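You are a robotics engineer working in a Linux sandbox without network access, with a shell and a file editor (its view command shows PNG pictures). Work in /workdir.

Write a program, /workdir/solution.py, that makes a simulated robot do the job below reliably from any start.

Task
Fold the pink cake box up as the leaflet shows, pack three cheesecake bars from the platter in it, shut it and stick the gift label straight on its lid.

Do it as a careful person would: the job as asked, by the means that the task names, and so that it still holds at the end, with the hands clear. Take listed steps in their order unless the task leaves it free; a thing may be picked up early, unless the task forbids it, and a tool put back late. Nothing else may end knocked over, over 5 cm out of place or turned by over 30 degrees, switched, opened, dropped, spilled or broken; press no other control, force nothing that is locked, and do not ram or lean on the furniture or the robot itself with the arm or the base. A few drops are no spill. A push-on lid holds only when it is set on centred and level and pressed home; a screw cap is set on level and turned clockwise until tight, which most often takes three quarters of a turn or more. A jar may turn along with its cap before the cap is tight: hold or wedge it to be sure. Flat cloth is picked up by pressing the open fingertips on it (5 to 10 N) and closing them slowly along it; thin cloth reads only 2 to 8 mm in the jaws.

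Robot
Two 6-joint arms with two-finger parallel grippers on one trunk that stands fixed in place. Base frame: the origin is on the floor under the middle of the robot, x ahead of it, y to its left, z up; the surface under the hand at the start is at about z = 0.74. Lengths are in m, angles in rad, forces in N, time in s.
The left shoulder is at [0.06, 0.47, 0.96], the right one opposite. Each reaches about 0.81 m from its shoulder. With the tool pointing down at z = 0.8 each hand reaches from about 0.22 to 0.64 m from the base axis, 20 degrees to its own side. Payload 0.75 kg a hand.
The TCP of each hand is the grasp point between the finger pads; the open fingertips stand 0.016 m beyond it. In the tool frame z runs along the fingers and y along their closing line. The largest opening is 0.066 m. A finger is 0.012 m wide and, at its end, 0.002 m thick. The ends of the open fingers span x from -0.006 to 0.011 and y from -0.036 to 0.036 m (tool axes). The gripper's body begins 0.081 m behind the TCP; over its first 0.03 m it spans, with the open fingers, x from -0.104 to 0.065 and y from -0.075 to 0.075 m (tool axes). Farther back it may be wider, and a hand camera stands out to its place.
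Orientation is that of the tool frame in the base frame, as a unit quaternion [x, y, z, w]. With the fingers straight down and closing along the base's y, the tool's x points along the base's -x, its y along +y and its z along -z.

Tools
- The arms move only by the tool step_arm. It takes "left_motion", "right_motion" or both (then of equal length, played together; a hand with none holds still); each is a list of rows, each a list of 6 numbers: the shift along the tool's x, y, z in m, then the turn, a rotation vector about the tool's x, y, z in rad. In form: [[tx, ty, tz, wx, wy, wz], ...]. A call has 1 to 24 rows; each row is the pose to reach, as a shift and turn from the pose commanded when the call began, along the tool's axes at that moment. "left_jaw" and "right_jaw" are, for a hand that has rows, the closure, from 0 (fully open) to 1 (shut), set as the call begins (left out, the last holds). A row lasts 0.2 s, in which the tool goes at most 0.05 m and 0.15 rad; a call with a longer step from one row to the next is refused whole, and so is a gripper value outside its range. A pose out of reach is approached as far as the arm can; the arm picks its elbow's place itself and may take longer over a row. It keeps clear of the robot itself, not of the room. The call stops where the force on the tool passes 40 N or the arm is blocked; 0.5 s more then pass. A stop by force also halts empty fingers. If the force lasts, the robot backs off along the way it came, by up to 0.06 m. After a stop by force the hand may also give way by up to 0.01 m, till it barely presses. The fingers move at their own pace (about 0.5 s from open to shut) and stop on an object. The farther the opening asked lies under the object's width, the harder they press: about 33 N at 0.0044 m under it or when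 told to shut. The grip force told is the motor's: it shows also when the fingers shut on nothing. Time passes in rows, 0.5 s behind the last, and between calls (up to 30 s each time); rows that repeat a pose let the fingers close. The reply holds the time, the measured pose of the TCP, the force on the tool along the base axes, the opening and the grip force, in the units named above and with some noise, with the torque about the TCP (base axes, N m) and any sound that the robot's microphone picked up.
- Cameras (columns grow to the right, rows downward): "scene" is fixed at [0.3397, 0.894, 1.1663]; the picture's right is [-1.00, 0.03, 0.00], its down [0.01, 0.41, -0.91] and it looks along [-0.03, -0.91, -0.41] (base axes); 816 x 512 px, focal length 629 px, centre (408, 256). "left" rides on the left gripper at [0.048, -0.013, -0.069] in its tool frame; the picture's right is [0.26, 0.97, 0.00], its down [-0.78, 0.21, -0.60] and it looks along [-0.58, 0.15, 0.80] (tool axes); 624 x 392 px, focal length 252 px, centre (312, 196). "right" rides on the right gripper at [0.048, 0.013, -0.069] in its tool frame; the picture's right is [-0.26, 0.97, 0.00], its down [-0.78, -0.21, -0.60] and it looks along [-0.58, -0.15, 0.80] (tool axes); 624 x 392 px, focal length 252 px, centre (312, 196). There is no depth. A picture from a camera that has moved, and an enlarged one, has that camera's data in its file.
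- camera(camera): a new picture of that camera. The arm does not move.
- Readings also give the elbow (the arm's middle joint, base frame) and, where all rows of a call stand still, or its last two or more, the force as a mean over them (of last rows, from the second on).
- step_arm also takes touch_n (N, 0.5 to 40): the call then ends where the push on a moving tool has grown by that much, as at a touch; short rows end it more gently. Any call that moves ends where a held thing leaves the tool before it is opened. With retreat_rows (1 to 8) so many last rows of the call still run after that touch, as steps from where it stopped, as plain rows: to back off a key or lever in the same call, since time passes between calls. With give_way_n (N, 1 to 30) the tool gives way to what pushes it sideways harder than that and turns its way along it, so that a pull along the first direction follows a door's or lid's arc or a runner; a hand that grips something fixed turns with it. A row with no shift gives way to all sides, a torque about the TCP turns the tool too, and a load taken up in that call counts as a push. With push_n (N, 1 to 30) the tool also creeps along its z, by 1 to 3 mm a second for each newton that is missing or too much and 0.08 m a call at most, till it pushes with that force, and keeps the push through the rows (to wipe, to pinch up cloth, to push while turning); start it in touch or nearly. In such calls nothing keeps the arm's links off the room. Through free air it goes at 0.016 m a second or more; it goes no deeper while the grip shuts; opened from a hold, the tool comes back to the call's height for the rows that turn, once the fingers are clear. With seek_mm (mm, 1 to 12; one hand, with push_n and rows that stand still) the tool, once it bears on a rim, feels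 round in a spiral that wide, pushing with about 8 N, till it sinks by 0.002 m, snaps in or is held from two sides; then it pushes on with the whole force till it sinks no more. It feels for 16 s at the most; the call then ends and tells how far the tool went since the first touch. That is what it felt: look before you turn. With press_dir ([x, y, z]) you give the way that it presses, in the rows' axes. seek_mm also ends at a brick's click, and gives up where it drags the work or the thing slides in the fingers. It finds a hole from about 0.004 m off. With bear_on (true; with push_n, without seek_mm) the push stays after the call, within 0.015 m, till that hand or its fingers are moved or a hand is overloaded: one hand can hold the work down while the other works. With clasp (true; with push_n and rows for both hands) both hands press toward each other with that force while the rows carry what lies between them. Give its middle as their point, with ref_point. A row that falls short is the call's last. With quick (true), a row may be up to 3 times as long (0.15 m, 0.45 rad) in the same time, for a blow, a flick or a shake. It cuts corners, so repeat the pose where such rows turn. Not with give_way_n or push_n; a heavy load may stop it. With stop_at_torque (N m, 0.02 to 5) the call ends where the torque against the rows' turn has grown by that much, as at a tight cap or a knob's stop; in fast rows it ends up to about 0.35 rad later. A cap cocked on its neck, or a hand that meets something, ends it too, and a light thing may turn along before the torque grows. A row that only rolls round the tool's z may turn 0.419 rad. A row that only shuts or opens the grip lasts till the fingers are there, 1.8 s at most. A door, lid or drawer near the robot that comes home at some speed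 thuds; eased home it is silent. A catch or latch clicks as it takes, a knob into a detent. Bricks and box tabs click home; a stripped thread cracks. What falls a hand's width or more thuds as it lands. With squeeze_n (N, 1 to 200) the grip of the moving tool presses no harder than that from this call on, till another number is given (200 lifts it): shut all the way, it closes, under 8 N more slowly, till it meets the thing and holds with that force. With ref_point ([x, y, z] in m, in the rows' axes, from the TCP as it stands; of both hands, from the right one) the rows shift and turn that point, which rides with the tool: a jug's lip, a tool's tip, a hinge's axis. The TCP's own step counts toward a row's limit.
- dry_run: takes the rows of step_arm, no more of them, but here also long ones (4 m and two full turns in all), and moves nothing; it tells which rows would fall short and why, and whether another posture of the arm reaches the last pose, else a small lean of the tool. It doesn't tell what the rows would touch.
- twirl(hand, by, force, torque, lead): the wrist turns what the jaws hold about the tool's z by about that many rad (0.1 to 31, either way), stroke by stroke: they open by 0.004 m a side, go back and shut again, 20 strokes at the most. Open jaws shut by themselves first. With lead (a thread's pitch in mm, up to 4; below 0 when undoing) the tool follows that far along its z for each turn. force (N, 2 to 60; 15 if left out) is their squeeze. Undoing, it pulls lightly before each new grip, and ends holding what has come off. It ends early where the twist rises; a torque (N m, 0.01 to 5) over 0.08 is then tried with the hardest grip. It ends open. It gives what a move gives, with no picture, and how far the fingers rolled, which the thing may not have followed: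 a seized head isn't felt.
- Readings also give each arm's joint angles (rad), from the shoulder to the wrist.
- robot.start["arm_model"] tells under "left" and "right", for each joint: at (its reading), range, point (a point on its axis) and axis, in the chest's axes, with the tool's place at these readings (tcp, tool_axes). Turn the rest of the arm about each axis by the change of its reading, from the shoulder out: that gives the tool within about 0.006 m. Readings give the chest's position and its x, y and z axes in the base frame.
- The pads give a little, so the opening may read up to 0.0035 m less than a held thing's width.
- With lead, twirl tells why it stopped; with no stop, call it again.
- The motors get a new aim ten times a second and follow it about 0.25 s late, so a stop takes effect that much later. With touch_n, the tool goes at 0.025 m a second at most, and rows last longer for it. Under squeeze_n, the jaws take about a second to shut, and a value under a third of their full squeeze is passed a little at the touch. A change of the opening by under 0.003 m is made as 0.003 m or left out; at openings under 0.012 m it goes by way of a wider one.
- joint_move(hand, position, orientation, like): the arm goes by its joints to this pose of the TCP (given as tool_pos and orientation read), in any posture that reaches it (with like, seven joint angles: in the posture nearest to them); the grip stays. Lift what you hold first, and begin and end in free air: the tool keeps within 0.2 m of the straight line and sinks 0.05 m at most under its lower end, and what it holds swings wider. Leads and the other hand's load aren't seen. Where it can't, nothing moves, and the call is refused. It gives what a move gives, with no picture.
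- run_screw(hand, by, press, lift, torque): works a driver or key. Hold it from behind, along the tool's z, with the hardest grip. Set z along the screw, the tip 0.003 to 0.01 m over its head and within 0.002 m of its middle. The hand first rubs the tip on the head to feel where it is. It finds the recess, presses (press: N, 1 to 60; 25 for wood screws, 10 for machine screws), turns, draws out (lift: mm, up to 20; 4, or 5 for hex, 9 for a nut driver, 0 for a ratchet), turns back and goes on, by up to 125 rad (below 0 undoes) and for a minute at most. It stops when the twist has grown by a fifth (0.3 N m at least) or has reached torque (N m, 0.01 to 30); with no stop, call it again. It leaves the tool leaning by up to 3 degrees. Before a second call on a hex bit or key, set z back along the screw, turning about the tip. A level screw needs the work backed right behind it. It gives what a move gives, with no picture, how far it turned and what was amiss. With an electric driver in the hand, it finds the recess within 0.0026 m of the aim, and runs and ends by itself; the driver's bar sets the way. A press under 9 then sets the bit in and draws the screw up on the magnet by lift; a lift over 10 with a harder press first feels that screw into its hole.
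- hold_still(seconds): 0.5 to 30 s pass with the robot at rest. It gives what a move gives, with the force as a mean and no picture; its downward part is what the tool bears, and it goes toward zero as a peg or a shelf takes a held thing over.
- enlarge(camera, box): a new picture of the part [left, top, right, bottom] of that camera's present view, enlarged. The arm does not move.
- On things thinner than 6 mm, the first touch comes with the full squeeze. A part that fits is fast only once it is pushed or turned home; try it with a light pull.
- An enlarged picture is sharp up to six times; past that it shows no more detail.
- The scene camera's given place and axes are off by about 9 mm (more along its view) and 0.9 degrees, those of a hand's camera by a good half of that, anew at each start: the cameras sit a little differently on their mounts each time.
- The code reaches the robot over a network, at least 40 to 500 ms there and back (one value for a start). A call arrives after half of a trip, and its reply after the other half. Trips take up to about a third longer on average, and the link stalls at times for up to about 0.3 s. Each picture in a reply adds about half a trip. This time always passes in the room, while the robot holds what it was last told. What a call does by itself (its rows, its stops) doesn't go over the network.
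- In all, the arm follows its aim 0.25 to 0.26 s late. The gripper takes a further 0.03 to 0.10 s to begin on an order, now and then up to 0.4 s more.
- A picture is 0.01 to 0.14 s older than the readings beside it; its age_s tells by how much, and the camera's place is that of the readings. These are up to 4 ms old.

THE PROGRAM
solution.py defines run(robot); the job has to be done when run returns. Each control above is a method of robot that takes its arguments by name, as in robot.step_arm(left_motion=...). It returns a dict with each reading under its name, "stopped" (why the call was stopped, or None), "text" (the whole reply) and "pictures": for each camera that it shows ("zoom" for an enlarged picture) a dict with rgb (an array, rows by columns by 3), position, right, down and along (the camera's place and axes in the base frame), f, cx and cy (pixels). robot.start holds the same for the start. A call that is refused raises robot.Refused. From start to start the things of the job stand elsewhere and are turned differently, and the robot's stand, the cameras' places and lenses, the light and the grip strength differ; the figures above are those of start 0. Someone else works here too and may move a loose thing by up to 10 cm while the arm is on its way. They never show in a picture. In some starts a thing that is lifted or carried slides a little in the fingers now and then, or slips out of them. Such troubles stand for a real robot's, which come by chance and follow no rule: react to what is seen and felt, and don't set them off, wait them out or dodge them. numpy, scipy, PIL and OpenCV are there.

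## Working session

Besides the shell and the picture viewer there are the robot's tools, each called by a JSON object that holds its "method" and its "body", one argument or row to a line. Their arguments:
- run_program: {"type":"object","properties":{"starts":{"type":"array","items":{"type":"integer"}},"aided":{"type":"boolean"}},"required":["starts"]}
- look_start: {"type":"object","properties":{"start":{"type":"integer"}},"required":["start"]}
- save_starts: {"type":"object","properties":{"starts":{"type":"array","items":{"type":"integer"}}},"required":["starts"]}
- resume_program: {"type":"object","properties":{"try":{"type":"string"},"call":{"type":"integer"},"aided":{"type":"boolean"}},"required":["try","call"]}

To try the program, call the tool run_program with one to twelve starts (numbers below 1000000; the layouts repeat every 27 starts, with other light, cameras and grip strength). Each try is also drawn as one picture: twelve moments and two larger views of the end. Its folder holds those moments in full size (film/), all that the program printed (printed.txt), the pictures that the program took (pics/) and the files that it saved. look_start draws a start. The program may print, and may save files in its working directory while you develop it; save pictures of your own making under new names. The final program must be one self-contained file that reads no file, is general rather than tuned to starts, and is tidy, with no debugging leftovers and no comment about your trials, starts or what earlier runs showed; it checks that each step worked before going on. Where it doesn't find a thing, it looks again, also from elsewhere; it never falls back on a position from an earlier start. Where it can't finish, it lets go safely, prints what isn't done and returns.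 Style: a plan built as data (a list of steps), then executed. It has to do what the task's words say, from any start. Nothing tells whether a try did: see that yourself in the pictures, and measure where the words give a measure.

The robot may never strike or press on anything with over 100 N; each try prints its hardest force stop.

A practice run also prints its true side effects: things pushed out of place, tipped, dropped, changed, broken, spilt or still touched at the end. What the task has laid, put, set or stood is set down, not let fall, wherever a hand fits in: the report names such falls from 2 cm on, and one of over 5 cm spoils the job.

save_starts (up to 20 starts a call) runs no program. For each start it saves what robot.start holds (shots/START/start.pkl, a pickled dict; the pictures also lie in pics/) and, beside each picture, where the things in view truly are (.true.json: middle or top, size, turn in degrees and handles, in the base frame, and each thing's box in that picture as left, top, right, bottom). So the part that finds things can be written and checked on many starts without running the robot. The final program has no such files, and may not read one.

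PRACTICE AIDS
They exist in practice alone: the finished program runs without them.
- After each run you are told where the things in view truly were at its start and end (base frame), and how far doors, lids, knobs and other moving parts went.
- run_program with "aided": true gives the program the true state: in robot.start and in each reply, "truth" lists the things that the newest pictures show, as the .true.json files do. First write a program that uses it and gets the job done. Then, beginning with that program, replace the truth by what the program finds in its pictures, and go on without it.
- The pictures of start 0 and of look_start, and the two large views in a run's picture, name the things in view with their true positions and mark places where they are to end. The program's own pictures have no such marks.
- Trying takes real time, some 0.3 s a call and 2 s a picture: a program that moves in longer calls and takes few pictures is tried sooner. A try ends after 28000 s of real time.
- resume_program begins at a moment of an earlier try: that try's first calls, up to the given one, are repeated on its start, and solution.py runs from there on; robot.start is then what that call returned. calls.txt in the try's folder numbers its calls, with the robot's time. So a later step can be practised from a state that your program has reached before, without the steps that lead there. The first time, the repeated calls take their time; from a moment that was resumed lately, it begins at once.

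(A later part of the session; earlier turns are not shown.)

```bash
cd /workdir && wc -l src/*.py && cat src/h_job.py
```

```text
   133 src/a_kin.py
   208 src/b_arm.py
   130 src/c_model.py
   234 src/d_sight.py
   120 src/dev.py
   104 src/e_things.py
   423 src/exp.py
   100 src/f_room.py
   243 src/g_bench.py
   468 src/h_job.py
    87 src/i_plan.py
  2250 total


class Job(Bench):
    """The skills. Each begins and ends with the hands free; s is -1 for the left side and 1 for the right."""

    def __init__(self, api):
        super().__init__(api)
        self.beyond = dict.fromkeys(SIDE, 0.0)  # how far above a side wall's upper crease its top is pinched, mm
        self.latched = dict.fromkeys(SIDE, 0)  # how often a side wall was pressed home; with a click it counts twice
        self.labelled = False

    def rock(self, arm, hinge, out, length, mount, start, top):
        """Raise a panel from one angle to another: stand one finger on its crease, draw the other against its
        edge, and tip the hand. A panel that is already raised may also ride up that finger."""
        bot, press = self.bot, 22
        upright = self.on(1, (*hinge, CARD), (0, 0), mount)
        out = self.way(*out)
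        axis = np.cross(out, UP)

        def tipped(pivot, angle, width=None):
            R = turn(axis * np.radians(angle)) @ upright[:3, :3]
            return straddle(pose(pivot - R @ TIP, R), out, (width or arm.width / MM) + 2)

        foot = apply(upright, TIP) + (length * cosd(min(start, 30)) - 63) * MM * out
        bot.swing(arm, raised(tipped(foot, -2, 66), 60), jaw=66)
        self.glance(arm)
        bot.settle(arm, raised(tipped(foot, -2, 66), 8))
        bot.go(arm, tipped(foot, -2, 66))
        bot.go(arm, arm.goal, arm.goal, push=-press * UP)
        bot.go(arm, *[arm.goal] * 6, jaw=0 if start < 8 else 38, squeeze_n=12)
        if arm.width < 0.045 and start < 8:
            raise Trouble('the finger slid over the edge of the card')
        pivot, angle = np.r_[apply(straddle(arm.pose, -out, arm.width / MM + 2), TIP)[:2], foot[2]], 0
        for _ in range(4):
            ridden = 0 if start < 8 else np.degrees(np.arccos(min(arm.width / MM / length, cosd(start))))
            more = np.clip(min(top - ridden, 50) - angle, 0, 14)
            if more > 2:
                path = arm.within_reach([tipped(pivot, angle + t * more) for t in np.linspace(0, 1, 4)])
                bot.go(arm, *path, push=-0.7 * press * UP)
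                angle += more * (len(path) - 1) / 3
        bot.wait(3)
        bot.go(arm, tipped(pivot, 0.75 * angle), tipped(pivot, 0.5 * angle))
        bot.go(arm, raised(arm.goal, 3), arm.goal, arm.goal, push=0, jaw=66, squeeze_n=200)
        bot.go(arm, pose(0.06 * (UP + 0.2 * out)) @ arm.goal)

    def rock_front(self):
        self.rock(self.bot.left, (-58, -56.5), (0, -1), 63, (1, 0), self.box.angles['front'], 80)

    def rock_side(self, s):
        self.rock(self.hands(s)[0], (s * 163.2, -10), (s, 0), 61, (0, -1), self.box.angles[f'{SIDE[s]} inner'], 45)

    def flap(self, s, panel, angles, x, y, slant, off=0):
        """A hand that reaches in from the side to pinch a panel at a point, with the box folded to these angles."""
        R = axes((-s * cosd(slant), -sind(slant), 0), (s * sind(slant), -cosd(slant), 0))
        return self.box.folded(angles).frames()[panel] @ pose(np.array([s * x, y, CARD / 2 + off]) * MM - R @ TIP, R)

    def back_ear(self, s, angle, wall, radius=17, off=0):
        ear = f'{SIDE[s]} back ear'
        return self.flap(s, ear, {ear: angle, 'back': wall}, 90 + radius, 92.5, 36, off)

    def seesaw(self):
        """Press the raised front wall down so that the rest of the blank rises, and pinch the left back ear."""
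        bot, (left, right), front = self.bot, self.bot.arms, self.box.angles['front']
        tilted = lambda tilt: about(apply(self.box.frame, [0, -56.5 * MM, 0]), self.way(1, 0), tilt)
        finger = lambda y, z: self.on(1, (30, y, z), (20, 27), (-1, 0))
        y, z, ear = -56.5 - 45 * cosd(front), 45 * sind(front), self.back_ear(-1, 20, 0)
        bot.swing(left, raised(drawn_back(tilted(25) @ ear, 90), 110), True)
        bot.go(left, raised(drawn_back(tilted(25) @ ear, 80), 40), jaw=66)
        bot.swing(right, finger(y - 3, z + 48), jaw=0)
        self.glance(right)
        bot.go(right, finger(y, z + 10))
        bot.go(right, finger(y / 3 - 68, 0.75 * z), finger(-102, 5), step=0.008, push=-6 * UP)
        views = [self.view('left'), self.view('scene')]
        tilt = max(range(50), key=lambda tilt: sum(
            view.overlap(apply(tilted(tilt), self.box.folded({'front': tilt}).edges()[0])) for view in views))
        if tilt < 9:
            raise Trouble('the blank did not rise')
        grip = tilted(max(tilt, 20)) @ ear
        bot.settle(left, drawn_back(grip, 60))
        bot.go(left, grip, step=0.015)
        self.pinch(left)
        bot.go(right, self.on(1, (30, -100, 50), (20, 5), (-1, 0)), self.on(1, (200, -70, 150), (20, 5), (-1, 0)), push=0)

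    def fold_back_wall(self):
        """Swing the back wall far over by its ear and press it farther, since it springs back by a third.
        Were it to lean back, its ears would stand too high for the side walls to latch over them."""
        bot, (left, right) = self.bot, self.bot.arms
        ear = lambda wall: self.back_ear(-1, np.clip((90 - wall) / 2, -22, 28), wall)
        finger = lambda *tip: self.on(1, tip, (12, 10), (1, 0))
        behind = lambda wall: finger(45, 56.5 + 50 * cosd(wall), 3 + 50 * sind(wall))
        if self.box.angles['back'] < 30:
            self.seesaw()
            bot.go(left, ear(45), step=0.01)
            start = 60
        else:
            start = self.box.angles['back']
            self.take_back_ear(-1)
        bot.go(left, *map(ear, np.linspace(start, 140, 9)), push=-6 * UP, step=0.01)
        bot.swing(right, finger(200, 40, 120), jaw=0)
        bot.go(right, finger(60, 40, 90))
        bot.settle(right, raised(behind(136), 15))
        bot.go(right, behind(136), behind(140))
        bot.go(left, left.goal, left.goal, jaw=36, push=0)
        bot.go(right, behind(148), behind(155), behind(161), step=0.005, push=-14 * UP)
        bot.wait(6)
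        bot.go(right, behind(147), behind(138), step=0.005, push=-3 * UP)
        bot.go(left, *[left.goal] * 5, jaw=0, push=-4 * UP)
        bot.go(right, raised(behind(138), 20), finger(60, 40, 90), finger(220, 0, 140), push=0)
        bot.go(left, ear(130), ear(120), ear(108), self.back_ear(-1, -3, 92), push=-3 * UP)
        bot.go(left, left.goal, left.goal, jaw=30, push=0)
        bot.go(left, raised(drawn_back(left.goal, 70), 20))

    def take_back_ear(self, s):
        """Come at an ear from the front, where there is room, and draw it on with the far finger, which follows
        the arc of its edge. Gives the angle at which it is pinched."""
        bot, arm, angle = self.bot, self.hands(s)[0], self.box.angles[f'{SIDE[s]} back ear']
        start = max(angle, 40)
        grip = lambda radius, off=0: self.back_ear(s, start, self.box.angles['back'], radius, min(off, 0))
        radius, behind = np.clip(51 * cosd(start - angle) - 12, 9, 17), 51 * sind(start - angle)
        bot.swing(arm, raised(drawn_back(grip(17, 20 - behind), 90), 70), True)
        bot.settle(arm, drawn_back(grip(17, 20 - behind), 60), jaw=66 if angle < 30 else 40)
        bot.go(arm, grip(radius, 20 - behind), grip(radius, 31 - behind), grip(28), step=0.012)
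        bot.go(arm, grip(34), grip(34), grip(17), jaw=24, step=0.012)
        self.pinch(arm)
        return start

    def turn_ear(self, arm, ear, start, top):
        """Turn a pinched ear so far over that it springs back to square, and open the jaws there."""
        self.bot.go(arm, *arm.within_reach([ear(angle) for angle in (*np.linspace(start, 135, 10), *range(138, top + 1, 3))]))
        self.bot.wait(8)
        self.check_jaws(arm, 0.8, 5)
        self.bot.go(arm, ear(130), ear(120), ear(107), ear(94))
        self.bot.go(arm, arm.goal, arm.goal, jaw=24)

    def fold_back_ear(self, s):
        bot, (arm, other) = self.bot, self.hands(s)
        ear = lambda angle: self.back_ear(s, angle, 90)
        self.hold(other, self.handle(-s), 22)
        self.turn_ear(arm, ear, self.take_back_ear(s), 144)
        bot.go(arm, raised(drawn_back(ear(88), 30), 20), raised(drawn_back(ear(85), 70), 50))
        self.park(s)
        self.let_go(other, 120)

    def fold_front_wall(self):
        """Push the front wall far over with a fingertip."""
        bot, (left, right) = self.bot, self.bot.arms
        finger = lambda y, z, lean: self.on(1, (35, y, z), (-15, lean), (0, -1))
        arc = lambda angle, radius, lean: finger(-56.5 - radius * cosd(angle), 1 + radius * sind(angle), lean)
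        self.hold(right, self.on(1, (145, 0, 3), (18, 0), (1, 0)), 25)
        bot.swing(left, finger(-125, 100, 5), jaw=0)
        bot.go(left, finger(-124, 16, 5))
        bot.go(left, arc(25, 58, 5), arc(40, 52, 0), arc(55, 50, -5), arc(70, 50, -10),
               *[arc(angle, 52, -12) for angle in range(85, 161, 15)], step=0.008, push=-4 * UP)
        bot.wait(12)
        bot.go(left, *[arc(angle, 52, -12) for angle in (130, 110, 90, 70)], arc(65, 60, -10), arc(75, 110, -10), step=0.015, push=0)
        self.park(-1)
        self.let_go(right, 120)

    def fold_front_ear(self, s):
        """Pinch an ear from above and turn it. At the end the box swivels the other way, which spares the wrist."""
        bot, (arm, other) = self.bot, self.hands(s)
        start = max(self.box.angles[f'{SIDE[s]} front ear'], 0)

        def ear(angle):
            swivel = about(apply(self.handle(-s), TIP), UP, -s * max(0, angle - 120) / 4)
            return swivel @ self.on(s, (90 + 34 * cosd(angle), -57.5 + 34 * sind(angle), 42), (0, 0), (-cosd(angle), -sind(angle)))

        self.hold(other, self.handle(-s), 22)
        bot.swing(arm, raised(ear(start), 58), jaw=36)
        bot.settle(arm, raised(ear(start), 33))
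        bot.go(arm, ear(start))
        self.pinch(arm)
        self.turn_ear(arm, ear, start, 150)
        bot.go(arm, raised(ear(90), 68))
        self.park(s)
        self.let_go(other, 120)

    def across(self, s, x, y, z, lean, width=0):
        """A hand whose jaws open across a side wall, with its outer fingertip at a point."""
        return straddle(self.on(s, (x, y, z), lean), self.way(-s, 0), width)

    def hold_floor(self, s):
        self.hold(self.hands(s)[0], self.on(s, (50, -22, 3), (4, 0), (1, 0)), 24, high=110)

    def crease_side(self, s):
        """Swing a side wall up by its raised end, then pinch it at its top and bend that over."""
        bot, (arm, other) = self.bot, self.hands(s)
        finger = lambda x, z, width: self.across(s, x, -8, z, (0, 0), width)

        def wall(angle, lean, radius=63.1, beyond=None):
            beyond = self.beyond[s] if beyond is None else beyond
            return self.across(s, 93.2 + radius * cosd(angle) + beyond * sind(lean), -8,
                               CARD / 2 + radius * sind(angle) + beyond * cosd(lean), (lean, 0))

        self.hold_floor(-s)
        if self.box.angles[f'{SIDE[s]} outer'] < 25:
            bot.swing(arm, finger(230, 90, 40), jaw=40)
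            bot.settle(arm, finger(230, 8, 40))
            bot.go(arm, *[finger(x, z, 40) for x, z in ((219, 9), (211, 22), (199, 34), (183, 42), (170, 42))], step=0.008)
            bot.go(arm, *[finger(166, 42, 0)] * 5, jaw=0, squeeze_n=200)
            bot.go(arm, *[wall(angle, 0, 70, 40) for angle in range(10, 91, 10)], step=0.012)
            bot.wait(3)
            bot.go(arm, wall(70, 10, 70, 40), wall(55, 15, 70, 40))
            bot.go(arm, arm.goal, arm.goal, jaw=56)
        else:  # pinched too low the top stayed straight, too high the next crease bent instead
            self.beyond[s] += 3 if self.box.angles[f'{SIDE[s]} top'] < 9 else -3
            bot.swing(arm, wall(48, 15, 70, 90), jaw=56)
        bot.settle(arm, wall(48, 15))
        bot.insist(arm, wall(56, 15), wall(68, 15), jaw=20, along=self.way(s * cosd(68), 0) + UP * sind(68), most=4, within=0.7)
        self.pinch(arm)
        bot.go(arm, wall(60, 0), wall(55, -10), wall(45, -20), wall(35, -28), wall(25, -28), step=0.008, push=0)
        bot.wait(4)
        bot.go(arm, wall(36, -22), wall(44, -15))
        bot.go(arm, arm.goal, arm.goal, jaw=30)
        bot.go(arm, wall(44, -15, beyond=80))
        self.park(s)
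        self.let_go(other, 110)

    def latch_side(self, s):
        """Roll a side wall over the ears between the jaws, squeeze it, and press its tabs into the floor."""
        bot, (arm, other), inward = self.bot, self.hands(s), self.way(-s, 0)
        finger = lambda x, z, lean, width: self.across(s, x, -22, z, (lean, max(0, 8 - lean / 2)), width)
        self.hold_floor(-s)
        bot.heard = ''
        bot.swing(arm, finger(240, 110, 30, 64), True, jaw=64)
        bot.settle(arm, finger(205, 56, 33, 64))
        bot.go(arm, finger(150, 46, 33, 64), finger(125, 42, 33, 64), step=0.008, push=2 * inward)
        bot.go(arm, finger(110, 44, 33, 64), step=0.008)
        bot.go(arm, finger(110, 46, 35, 50))
        bot.go(arm, arm.goal, jaw=50)
        for z, lean in ((48, 35), (46, 26), (43, 18), (39, 10)):
            bot.insist(arm, finger(97, z, lean, 50), along=inward, step=0.005)
        for width, z in ((41, 39), (35, 28), (31, 18), (22, 19)):
            bot.go(arm, finger(96, z, 2, width), step=0.005)
            bot.insist(arm, arm.goal, arm.goal, jaw=width, along=inward)
        self.folds.update({f'{SIDE[s]} outer': 51, f'{SIDE[s]} top': 45, f'{SIDE[s]} inner': 58})  # should it spring back
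        bot.go(arm, finger(90.3, 21, 1, 0), jaw=8, push=0, step=0.003)  # a firm grip would crush the top before they are in
        self.check_jaws(arm, 6, 13)
        bot.go(arm, finger(90.3, 9, 1, 0), step=0.002)
        bot.go(arm, finger(90.3, -12, 1, 0), jaw=0, squeeze_n=22, step=0.002)
        bot.go(arm, finger(90.3, self.where(arm)[2] - 4, 2, 0))
        bot.go(arm, arm.goal, jaw=30, squeeze_n=200)
        bot.go(arm, raised(arm.goal, 80))
        self.park(s)
        top = self.on(s, (87.5, -8, 67), (3, -8), (1, 0))
        self.hover(arm, top)
        for force in (0, 12, 24):
            bot.go(arm, top, top, push=-force * UP)
        self.let_go(arm, 40)
        self.park(s)
        self.let_go(other, 110)
        self.latched[s] += 1 + ('click' in bot.heard)

    def bars_packed(self):
        """How many bars lie in the box, from the width of the red that the hands' cameras see there."""
        spots = apply(self.box.frame, plane(slice(-84, 85, 2), slice(-54, 55, 2), 28) * MM)
        red = np.max([sample(view.red, view.project(spots)) for view in self.views[1:]], axis=0)
        return round(2 * (red.mean(1) > 0.25).sum() / BAR[1])

    def pack(self, x):
        """Take the nearest bar by its sides and set it down in the box."""
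        bot, left = self.bot, self.bot.left
        grip = lambda bar, z: bar @ pose([0, -8 * MM, TABLE + z * MM - bar[2, 3]], axes((0, sind(10), -cosd(10)), (0, 1, 0))) @ pose(-TIP)
        inside = lambda x, y, z: grip(self.box.frame @ pose(np.array([x, y, 0]) * MM), 10 + z)
        check_hold = lambda: self.check_jaws(left, BAR[1] - 6, BAR[1] + 6)

        def awkwardness(bar):
            q, miss = left.chain.posture(grip(bar, 15))
            return 1000 * miss + 9 * (abs(q[5]) > 2.7) + q[5]

        if x == 0:
            self.make_way()
        bar = min(self.seek_bars(self.box, 3 - self.bars_packed()), key=lambda bar: norm(bar[:2, 3] - self.box.place[:2]))
        bot.swing(left, grip(min((bar @ flat(0, 0, 0, yaw) for yaw in (90, -90)), key=awkwardness), 100), jaw=66)
        bot.settle(left, raised(left.goal, -10))
        bar = self.find_again(left, BAR_PATTERN, bar, 'bar')
        bar = min((bar @ flat(0, 0, 0, yaw) for yaw in (90, -90)), key=lambda bar: norm(grip(bar, 90) - left.goal))
        bot.settle(left, grip(bar, 50))
        bot.go(left, grip(bar, 15), step=0.015)
        bot.go(left, *[left.goal] * 4, jaw=0, squeeze_n=4.5)
        try:
            check_hold()
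            bot.go(left, grip(bar, 30), step=0.008)
            check_hold()
            beside = self.box.frame @ pose([-0.27, -0.01, 0])
            roll = np.degrees(left.chain.posture(inside(-270, -10, 45))[0][5] - left.q[5])
            sweep = roll + wrap(yaw_of(beside) - yaw_of(bar) - roll)
            bot.go(left, grip(bar, 55), step=0.015)
            bot.go(left, *[grip(flat(*blend(bar, beside, t)[:3, 3], yaw_of(bar) + t * sweep), 55) for t in np.linspace(0, 1, 7)[1:]])
            check_hold()
            bot.go(left, inside(-170, -10, 80), step=0.02)
            if self.has_moved(left):
                self.look(sides=(1,))
            bot.settle(left, inside(x, 2, 80), step=0.02)
            bot.settle(left, inside(x, 3, 35), step=0.015)
            bot.go(left, inside(x, 3, 1), step=0.008)
        except (Trouble, bot.api.Refused):
            if left.width > 0.02:
                bot.go(left, raised(left.goal, 12 - (left.tip[2] - TABLE) / MM), step=0.008, touch_n=8)
            raise
        bot.go(left, left.goal, left.goal, jaw=46, squeeze_n=200)
        bot.go(left, inside(x, 3, 30), inside(x, -5, 90), inside(-120, -30, 110), step=0.015)

    def find_again(self, arm, pattern, frame, name):
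        """A thing's frame as the hand that is about to take it sees it."""
        for found in find(self.view(arm.name), pattern._replace(least=0.55), frame, 25, range(-10, 11, 5)):
            return found
        raise Trouble(f'the {name} has been moved')

    def make_way(self):
        """Open the jaws between two bars to slide them apart."""
        bot, left = self.bot, self.bot.left
        between = self.on(1, (0, -1, 12), (0, -13))
        self.hover(left, raised(between, 18), 100)
        bot.go(left, between, step=0.008)
        for width in (15, 26, 36):
            bot.go(left, left.goal, left.goal, jaw=width)
        bot.go(left, raised(between, 85), self.on(1, (-120, -35, 120), (0, -10)))

    def fold_tuck(self):
        bot, (left, right) = self.bot, self.bot.arms
        tuck = lambda angle: self.flap(1, 'tuck', {'tuck': angle}, 60, 264, 20)
        start = self.box.angles['tuck']
        self.hold(left, self.handle(-1), 22)
        bot.swing(right, drawn_back(tuck(start), 90), True, jaw=40)
        bot.settle(right, drawn_back(tuck(start), 50))
        bot.go(right, tuck(start), step=0.015)
        self.pinch(right)
        bot.go(right, *map(tuck, np.linspace(start, 120, 9)))
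        bot.go(right, tuck(100), tuck(80), tuck(72))
        bot.go(right, right.goal, jaw=30)
        bot.go(right, drawn_back(tuck(72), 90))
        self.park(1)
        self.let_go(left, 40)

    def fold_wing(self, s):
        """A wing has to be turned some way before it can be squeezed against the lid."""
        (self.turn_wing if self.box.angles[f'{SIDE[s]} wing'] < 42 else self.squeeze_wing)(s)

    def turn_wing(self, s):
        bot, (arm, other), name = self.bot, self.hands(s), f'{SIDE[s]} wing'
        wing = lambda angle: self.flap(s, name, {name: angle}, 115, 182, 20)
        start = self.box.angles[name]
        self.hold(other, self.handle(-s), 24)
        bot.swing(arm, drawn_back(wing(0), 90), True, jaw=40)
        bot.settle(arm, drawn_back(wing(start), 45))
        bot.go(arm, wing(start), step=0.015)
        self.pinch(arm)
        bot.go(arm, *map(wing, np.linspace(start, 108, 7)))
        bot.wait(5)
        bot.go(arm, wing(85), wing(63))
        bot.go(arm, arm.goal, jaw=30)
        bot.go(arm, drawn_back(wing(63), 50), drawn_back(wing(35), 70))
        self.park(s)
        self.let_go(other, 40)

    def squeeze_wing(self, s):
        """With the front wall clamped, push the wing on with one finger and squeeze it toward the other, behind the lid."""
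        bot, (arm, other), inward = self.bot, self.hands(s), self.way(-s, 0)
        clamp = lambda x, y, z: self.on(-s, (x, y, z), (10, 0), (1, 0))
        astride = lambda x, width, behind: self.flap(s, 'lid', {}, x, 180, 22, width / 2 - behind)
        bot.swing(other, clamp(70, -85, 100), jaw=30)
        self.glance(other)
        bot.settle(other, clamp(35, -56.5, 78))
        bot.go(other, clamp(35, -56.5, 42), step=0.015)
        self.pinch(other)
        bot.go(other, other.goal, push=-24 * UP)
        bot.swing(arm, astride(190, 37, 12), True, jaw=37)
        bot.settle(arm, astride(150, 37, 12))
        bot.go(arm, astride(110, 37, 12), astride(82, 37, 12), step=0.01, push=3 * inward)
        bot.insist(arm, astride(66, 37, 12), along=inward, step=0.01, within=2)
        bot.insist(arm, astride(52, 37, 10), along=inward, step=0.01, within=2)
        bot.go(arm, *[astride(50, 22, 3)] * 14, jaw=15, squeeze_n=15, push=0)
        bot.go(arm, astride(50, 30, 4), jaw=30, squeeze_n=200)
        bot.go(arm, astride(56, 40, 5), jaw=42)
        bot.go(arm, astride(70, 44, 5), astride(100, 44, 5), astride(150, 44, 5), step=0.008)
        self.park(s)
        bot.go(other, other.goal, push=0)
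        bot.go(other, other.goal, jaw=30)
        bot.go(other, clamp(35, -56.5, 76), clamp(70, -85, 100))

    def shut(self):
        """Bend the tuck with one finger, lower the lid with both between the jaws, and press it home."""
        bot, (left, right), backward = self.bot, self.bot.arms, self.way(0, 1)
        finger = lambda y, z, lean: self.on(1, (35, y, z), (15, lean), (-1, 0))
        start, bent = self.box.angles['lid'], self.box.angles['tuck']
        steep = np.clip(start, 0, 35)

        def on_tuck(lid, tuck, width):
            frame = Box(0, 0, 0, {'back': 90, 'lid': lid, 'tuck': tuck}).frames()['tuck']
            return straddle(finger(*(apply(frame, [0, 264 * MM, 0]) - TABLE * UP)[1:] / MM, -max(steep, lid - 35)), backward, width)

        self.hold(left, self.handle(-1), 18)
        bot.swing(right, raised(on_tuck(start, bent, 52), 40), jaw=52)
        bot.settle(right, raised(on_tuck(start, bent, 52), 18))
        start = min(start, 45)
        bot.go(right, on_tuck(start, max(bent, 90), 52), on_tuck(start, 117, 52), step=0.008, push=-5 * UP)
        for lid, tuck, width in ((8, 122, 42), (16, 128, 35), (24, 135, 30)):
            bot.go(right, on_tuck(max(lid, start), tuck, width), jaw=width, step=0.006, push=-2 * backward - 4 * UP)
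        for lid in (35, 45, 55, 65, 73):
            bot.go(right, on_tuck(max(lid, start), 135, 30), step=0.006, push=-backward - 2 * UP)
            if norm(right.tip - apply(right.goal, TIP)) > 0.028:
                raise Trouble('the lid is caught')
        _, y, z = apply(inv(self.box.frame) @ straddle(right.pose, backward, 30), TIP) / MM
        for drop, lean, width in ((2, -26, 39), (4, -15, 52), (5, 0, 60)):
            bot.go(right, straddle(finger(y, z - drop, lean), -backward, width), jaw=width, push=-4 * UP)
        bot.go(right, finger(-42, 66, 0), step=0.005)
        bot.go(right, right.goal, right.goal, push=-12 * UP)
        self.let_go(right, 50)
        self.park(1)
        self.let_go(left)

    def peel_label(self):
        """Turn up the end of the label that stands out from its feeder with one finger, pinch it and peel it off."""
        bot, right = self.bot, self.bot.right
        label = self.seek_label()
        for down in np.linspace(np.interp(label[0, 3], (0.3, 0.4), (78, 50)), 78, 8):  # steeper near the robot's stand
            postures = [right.chain.posture(on_label(label, y, z, down))[0] for y, z in ((-80, 60), (-30, 0), (0, 110))]
            if all(q[4] > 0.33 and abs(q[5]) < 2.3 for q in postures):
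                break
        width = min(21 / cosd(down), 66)
        depth = 0.65 * width * cosd(down)
        under = lambda y, z=-depth: straddle(on_label(label, y, z, down), label[:3, 1], width)
        bot.swing(right, raised(drawn_back(under(-45), 50), 50), jaw=width)
        bot.settle(right, drawn_back(under(-45), 70))
        label = self.find_again(right, LABEL_PATTERN, label, 'label')
        bot.settle(right, drawn_back(under(-53), 25))
        bot.settle(right, under(-53), step=0.01)
        bot.insist(right, under(-40), along=label[:3, 1], most=1.5, within=2, step=0.005)
        bot.go(right, under(-37, 1), step=0.004, push=0)
        bot.settle(right, on_label(label, -15 - 15 * cosd(down), 15 * sind(down), down), jaw=26)
        bot.go(right, *[right.goal] * 4, jaw=0, squeeze_n=200)
        bot.go(right, *[on_label(label, y, z, down) for y, z in ((-16, 40), (-5, 70), (0, 110))], step=0.005)

    def label_over_lid(self, pattern, frame):
        """How the label lies off a frame, as the left hand sees it from above."""
        self.bot.swing(self.bot.left, self.on(1, (-30, 20, 190), (-30, 0), (-1, 0)), jaw=66)
        for _, label in peaks(self.view('left'), pattern._replace(least=0.5), frame, 26, range(-20, 21), 1):
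            return inv(frame) @ label
        raise Trouble('the label is not over the lid')

    def stick_label(self):
        """Lay the label on the lid, far end first, hold it down while the right hand lets go, and dab it on."""
        bot, (left, right) = self.bot, self.bot.arms
        self.peel_label()
        if self.has_moved(left):
            self.look(sides=(-1,))
        self.checked = True
        goal = self.box.frame @ pose(np.array([20, 0, 66]) * MM)
        hanging = goal @ pose([0, -0.017, 0.06], turn([-np.radians(32), 0, 0])) @ pose([0, 0.031, 0])
        bot.swing(right, on_label(goal, -20, 120, 25))
        bot.settle(right, on_label(goal, -17, 60, 25))
        aim = goal @ inv(self.label_over_lid(LABEL_PATTERN, hanging))
        bot.settle(right, on_label(aim, -17, 55, 25))
        bot.go(right, on_label(aim, -17, 38, 25), on_label(aim, -22, 22, 28), on_label(aim, -25, 9, 35), step=0.004)
        self.hold(left, self.on(1, (15, 25, 68), (-30, 0), (-1, 0)), 10)
        bot.go(right, right.goal, right.goal, jaw=12)
        bot.go(right, on_label(aim, -40, 6, 35), on_label(goal, -62, 6, 35), step=0.004, push=self.way(0, -3))
        bot.go(right, on_label(goal, -62, 60, 40), push=0)
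        self.park(1)
        self.let_go(left, 12)
        for y in (37, 7, -7, -22, -37):
            spot = self.on(1, (20, y, 66), (-10, 0), (-1, 0))
            bot.go(left, raised(spot, 12), spot, step=0.008)
            bot.go(left, spot, push=-6 * UP)
            bot.go(left, raised(spot, 12), push=0)
        bot.go(left, raised(left.goal, 70))
        self.labelled = abs(yaw_of(self.label_over_lid(STUCK_PATTERN, goal))) < 10
```

```bash
cd /workdir && cat src/i_plan.py && cat src/f_room.py
```

```text
# Where a step wants the box: at best, and from and to (x, y, yaw); and points near it (mm) that the hands pass.
Need = namedtuple('Need', 'best low high hands')
FRONT_FREE = Need((0.365, 0.05, -95), (0.32, 0.035, -124), (0.372, 0.08, -88), [(-32, -188, 80), (-84, -188, 80), (141, -92, 40)])
SIDE_FREE = {s: Need((0.36, 0, -90), (0.315, -0.05, -96), (0.38, 0.04, -84), [(s * 262, -35, 40), (s * 262, 15, 40), (s * 275, -35, 80), (s * 275, 15, 80), (s * 215, 70, 80)]) for s in SIDE}
SEESAW = Need((0.35, 0.035, -90), (0.325, -0.04, -92), (0.365, 0.04, -80), [(-200, 100, 40), (-240, 60, 40), (-250, 150, 60)])
BESIDE = {s: [(s * 245, 8, 40), (s * 235, -55, 40), (s * 282, -25, 65), (s * 255, -75, 65), (s * 225, 75, 75)] for s in SIDE}
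LEFT_EAR = Need((0.348, 0.035, -94), (0.341, 0.005, -97), (0.356, 0.06, -93), BESIDE[-1])
RIGHT_EAR = Need((0.348, 0, -90), (0.34, -0.05, -90), (0.356, 0.02, -86), BESIDE[1])
UPRIGHT = Need((0.348, 0, -90), (0.336, -0.03, -92), (0.364, 0.03, -88), [(0, 0, 0)])
FRONT_EARS = {s: UPRIGHT._replace(low=(0.336, -0.03, -91 - s), high=(0.364, 0.03, -89 - s)) for s in SIDE}
ROUGHLY = UPRIGHT._replace(low=(0.325, -0.05, -98), high=(0.39, 0.05, -82))
SHUT = Need((0.41, 0.02, -90), (0.39, 0.012, -95), (0.42, 0.05, -85), [(0, 0, 0)])

# A step: its skill and where that wants the box, the angles that it should leave the creases at, the least angles
# that will do, and any other test of its result.
Step = namedtuple('Step', 'title skill args need folds least test', defaults=({}, {}, lambda job: True))


def side_steps(s, n):
    return [Step(f'crease the {n} wall', Job.crease_side, (s,), UPRIGHT._replace(hands=SIDE_FREE[s].hands),
                 {f'{n} outer': 43, f'{n} top': 42, f'{n} inner': 22}, {f'{n} outer': 30, f'{n} top': 30}),
            Step(f'latch the {n} wall', Job.latch_side, (s,), UPRIGHT,
                 {f'{n} {part}': 90 for part in ('outer', 'top', 'inner', 'front ear', 'back ear')}, {f'{n} outer': 80},
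                 lambda job: job.latched[s] >= 2)]


PLAN = [
    Step('find the blank', Job.survey, (), None, test=lambda job: job.box is not None),
    Step('raise the front wall', Job.rock_front, (), FRONT_FREE, {'front': 27}, {'front': 18}),
    Step('raise the front wall more', Job.rock_front, (), FRONT_FREE, {'front': 46}, {'front': 38}),
    *[Step(f'raise the {n} end', Job.rock_side, (s,), SIDE_FREE[s], {f'{n} inner': 22}, {f'{n} inner': 15}) for s, n in SIDE.items()],
    Step('fold the back wall', Job.fold_back_wall, (), SEESAW, {'back': 92, 'left back ear': -10, 'right back ear': -21}, {'back': 80}),
    Step('fold the left back ear', Job.fold_back_ear, (-1,), LEFT_EAR, {'left back ear': 85}, {'left back ear': 70, 'lid': -45}),
    Step('fold the right back ear', Job.fold_back_ear, (1,), RIGHT_EAR, {'right back ear': 83}, {'right back ear': 65, 'lid': -45}),
    Step('fold the front wall', Job.fold_front_wall, (), UPRIGHT, {'front': 89, 'left front ear': -16, 'right front ear': -16}, {'front': 78}),
    *[Step(f'fold the {n} front ear', Job.fold_front_ear, (s,), FRONT_EARS[s], {f'{n} front ear': 86}, {f'{n} front ear': 68})
      for s, n in SIDE.items()],
    *side_steps(-1, 'left'),
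    *side_steps(1, 'right'),
    Step('pack the first bar', Job.pack, (-28,), UPRIGHT, test=lambda job: job.bars_packed() >= 1),
    Step('pack the second bar', Job.pack, (28,), UPRIGHT, test=lambda job: job.bars_packed() >= 2),
    Step('pack the third bar', Job.pack, (0,), UPRIGHT, test=lambda job: job.bars_packed() >= 3),
    Step('fold the tuck', Job.fold_tuck, (), UPRIGHT, {'tuck': 59}, {'tuck': 45}),
    *[Step(f'turn the {n} wing', Job.fold_wing, (s,), UPRIGHT, {f'{n} wing': 54}, {f'{n} wing': 42}) for s, n in SIDE.items()],
    *[Step(f'fold the {n} wing', Job.fold_wing, (s,), UPRIGHT, {f'{n} wing': 86}, {f'{n} wing': 70}) for s, n in SIDE.items()],
    Step('shut the lid', Job.shut, (), ROUGHLY, {'lid': 90, 'tuck': 90, 'left wing': 90, 'right wing': 90}, {'lid': 84}),
    Step('stick the label on', Job.stick_label, (), SHUT, test=lambda job: job.labelled),
]
TRIES = 4


def is_done(job, step):
    return step.test(job) and all(job.box.angles[name] >= angle for name, angle in step.least.items())


def carry_out(job, step):
    """Try a step till its result is seen."""
    for _ in range(TRIES):
        if is_done(job, step):
            return
        try:
            if step.need:
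                job.bring(step.need)
            step.skill(job, *step.args)
            smooth = True
        except (Trouble, job.bot.api.Refused) as trouble:
            print(f'{step.title}: {trouble}')
            job.withdraw()
            smooth = False
        if job.box:
            job.look(step.folds, step.least, smooth)
    if not is_done(job, step):
        raise Trouble(f'it did not work in {TRIES} tries')


def run(robot):
    job = Job(robot)
    for number, step in enumerate(PLAN):
        try:
            carry_out(job, step)
        except (Trouble, robot.Refused) as trouble:
            job.withdraw()
            print(f'{step.title}: {trouble}\nNot done:', ', '.join(step.title for step in PLAN[number:]))
            return
    print('The box is folded, packed, shut and labelled.')


class Room:
    """What stands round the box, as upright blocks: a frame, half the length and width, and two heights."""

    def __init__(self):
        self.blocks = {'robot': [(np.eye(4), (0.165, 1), 0.02, 0.125), (np.eye(4), (0.085, 1), -1, 1)]}

    def note_leaflet(self, foot):
        self.blocks['leaflet'] = [(foot @ pose([0.2, 0, 0]), (0.2, 0.3), -1, 0.1)]

    def note_label(self, label):
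        self.blocks['feeder'] = [(label @ pose([0, 0.038, 0]), (0.06, 0.06), -1, 0.085), (label, LABEL / 2 * MM, 0.06, 0.085)]

    def note_bars(self, bars):
        self.blocks['platter'] = [(bar, (0.058, 0.045), -1, 0.045) for bar in bars]

    def clearance(self, points):
        """The least level distance from the blocks of each set of points."""
        gaps, height = [], points[..., 2] - TABLE
        for frame, half, low, high in sum(self.blocks.values(), []):
            x, y = np.moveaxis(np.abs((points[..., :2] - frame[:2, 3]) @ frame[:2, :2]) - half, -1, 0)
            gap = np.hypot(np.maximum(x, 0), np.maximum(y, 0)) + np.minimum(np.maximum(x, y), 0)
            gaps.append(np.where((height > low) & (height < high), gap, 1).min(-1))
        return np.min(gaps, axis=0)

    def station(self, box, need):
        """Where the box is best put for a step, or None if it stands well enough."""
        places = np.stack(np.meshgrid(*map(np.linspace, need.low, need.high, (13, 15, 9))), -1).reshape(-1, 3)
        places = np.vstack([places, [*box.place[:2], -90 + wrap(box.place[2] + 90)]])
        gaps = np.minimum(self.clearance(placed(np.vstack([bulk(box), np.array(need.hands) * MM]), places)), 0.02)
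        best = (gaps + 3 * np.minimum(gaps - 0.005, 0) - 0.12 * norm((places - need.best) * LEVER, axis=1))[:-1].argmax()
        within = (np.abs(places[-1] - np.clip(places[-1], need.low, need.high)) < (0.007, 0.007, 2)).all()
        return None if within and gaps[-1] > min(gaps[best] - 0.006, 0.008) else places[best]

    def route(self, box, goal):
        """Frames that lead the box to a place, turning it the way round that keeps it the clearest."""
        side = np.arange(-12, 13) * 0.01
        offsets = np.stack(np.meshgrid(side, side, [0], indexing='ij'), -1)[:, :, 0]
        gaps = self.clearance(plane(slice(-0.2, 1, 0.005), slice(-0.8, 0.8, 0.005), TABLE)[:, :, None])
        points, sweep, routes = bulk(box), wrap(goal[2] - box.place[2]), []
        for sweep in [sweep] + [sweep - 360 * np.sign(sweep)] * int(abs(sweep) > 100):
            end = np.r_[goal[:2], box.place[2] + sweep]
            line = np.linspace(box.place, end, 3 + int(norm((end - box.place) * LEVER) / 0.012))
            totals = [1e9 * norm(offsets, axis=2)]
            for place in line[1:]:
                cells = (placed(points, place + offsets.reshape(-1, 3))[..., 1::-1] + (0.8, 0.2)) / 0.005
                crowding = np.maximum(0.02 - sample(gaps, cells).min(1), 0).reshape(totals[0].shape)
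                totals.append(minimum_filter(totals[-1], 3) + 1 + (crowding / 0.003) ** 2 + (norm(offsets, axis=2) / 0.05) ** 2)
            way = [offsets[12, 12]]
            for total in totals[-2::-1]:
                near = np.abs(offsets - way[0]).max(2) < 0.015
                way.insert(0, offsets[near][total[near].argmin()])
            way[1:-1] = gaussian_filter1d(np.array(way), 1, axis=0)[1:-1]
            routes.append((totals[-1][12, 12], line + way))
        return [Box(*place).frame for place in min(routes, key=lambda route: route[0])[1]]

    def grips(self, box, route):
        """Two spots on the flat card by which the left and the right hand can drag it farthest along a route,
        and the number of the route's frames that they are good for."""
        spots = flat_spots(box)
        tips = np.array([apply(frame, spots) for frame in route])
        x, y = tips[..., 0], tips[..., 1]
        free = (self.clearance(tips[:, :, None] + UPRIGHT_HAND) > 0.012) & (x > 0.27)
        left, right = (free & (np.hypot(x - 0.06, y + s * 0.47) < 0.58) for s in (-1, 1))
        apart = y[:, :, None] - y[:, None]
        count = np.logical_and.accumulate(left[:, :, None] & right[:, None] & (apart > 0.18)).sum(0)
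        worth = count + np.minimum(apart[0], 0.3) - 0.5 * norm(spots[:, None] + spots[None], axis=2)
        pair = np.unravel_index(worth.argmax(), worth.shape)
        return spots[list(pair)] / MM, count[pair]


LEVER = np.array([1, 1, 0.003])  # metres that the box's rim goes with each of x, y and yaw
UPRIGHT_HAND = np.array([(x, y * s, z) for x, y, z in ((-25, 30, 40), (25, 30, 40), (-26, 75, 78), (22, 75, 78), (-77, 25, 78),
                                                       (104, 21, 101)) for s in (-1, 1)]) * MM


def placed(points, places):
    """Points of the box, for the box at each of these places."""
    x, y, yaw = np.moveaxis(places, -1, 0)[..., None]
    u, v, w = points.T
    return np.stack(np.broadcast_arrays(x + u * cosd(yaw) - v * sind(yaw), y + u * sind(yaw) + v * cosd(yaw), TABLE + w), -1)


def bulk(box):
    """Points on the edges of the box as it is folded, in its own frame."""
    return apply(inv(box.frame), box.edges()[0][::4])


def flat_spots(box):
    """Spots well within the panels that lie on the table, and away from those that are raised."""
    frames, edges = box.frames(), apply(inv(box.frame), box.edges()[0])
    mask = np.zeros((600, 600), np.uint8)
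    for name, panel in PANELS.items():
        if frames[name][2, 2] > cosd(10):
            cv2.fillPoly(mask, [np.round(panel[3]).astype(np.int32) + 300], 1)
    inner = cv2.erode(cv2.dilate(mask, disc(5)), disc(45))
    spots = np.array([(x, y, 0) for x in range(-195, 196, 15) for y in range(-90, 271, 15) if inner[y + 300, x + 300]]) * MM
    raised = edges[edges[:, 2] > 0.012]
    return spots[(norm(spots[:, None, :2] - raised[:, :2], axis=2) > 0.025 + 0.8 * raised[:, 2]).all(1)]
```

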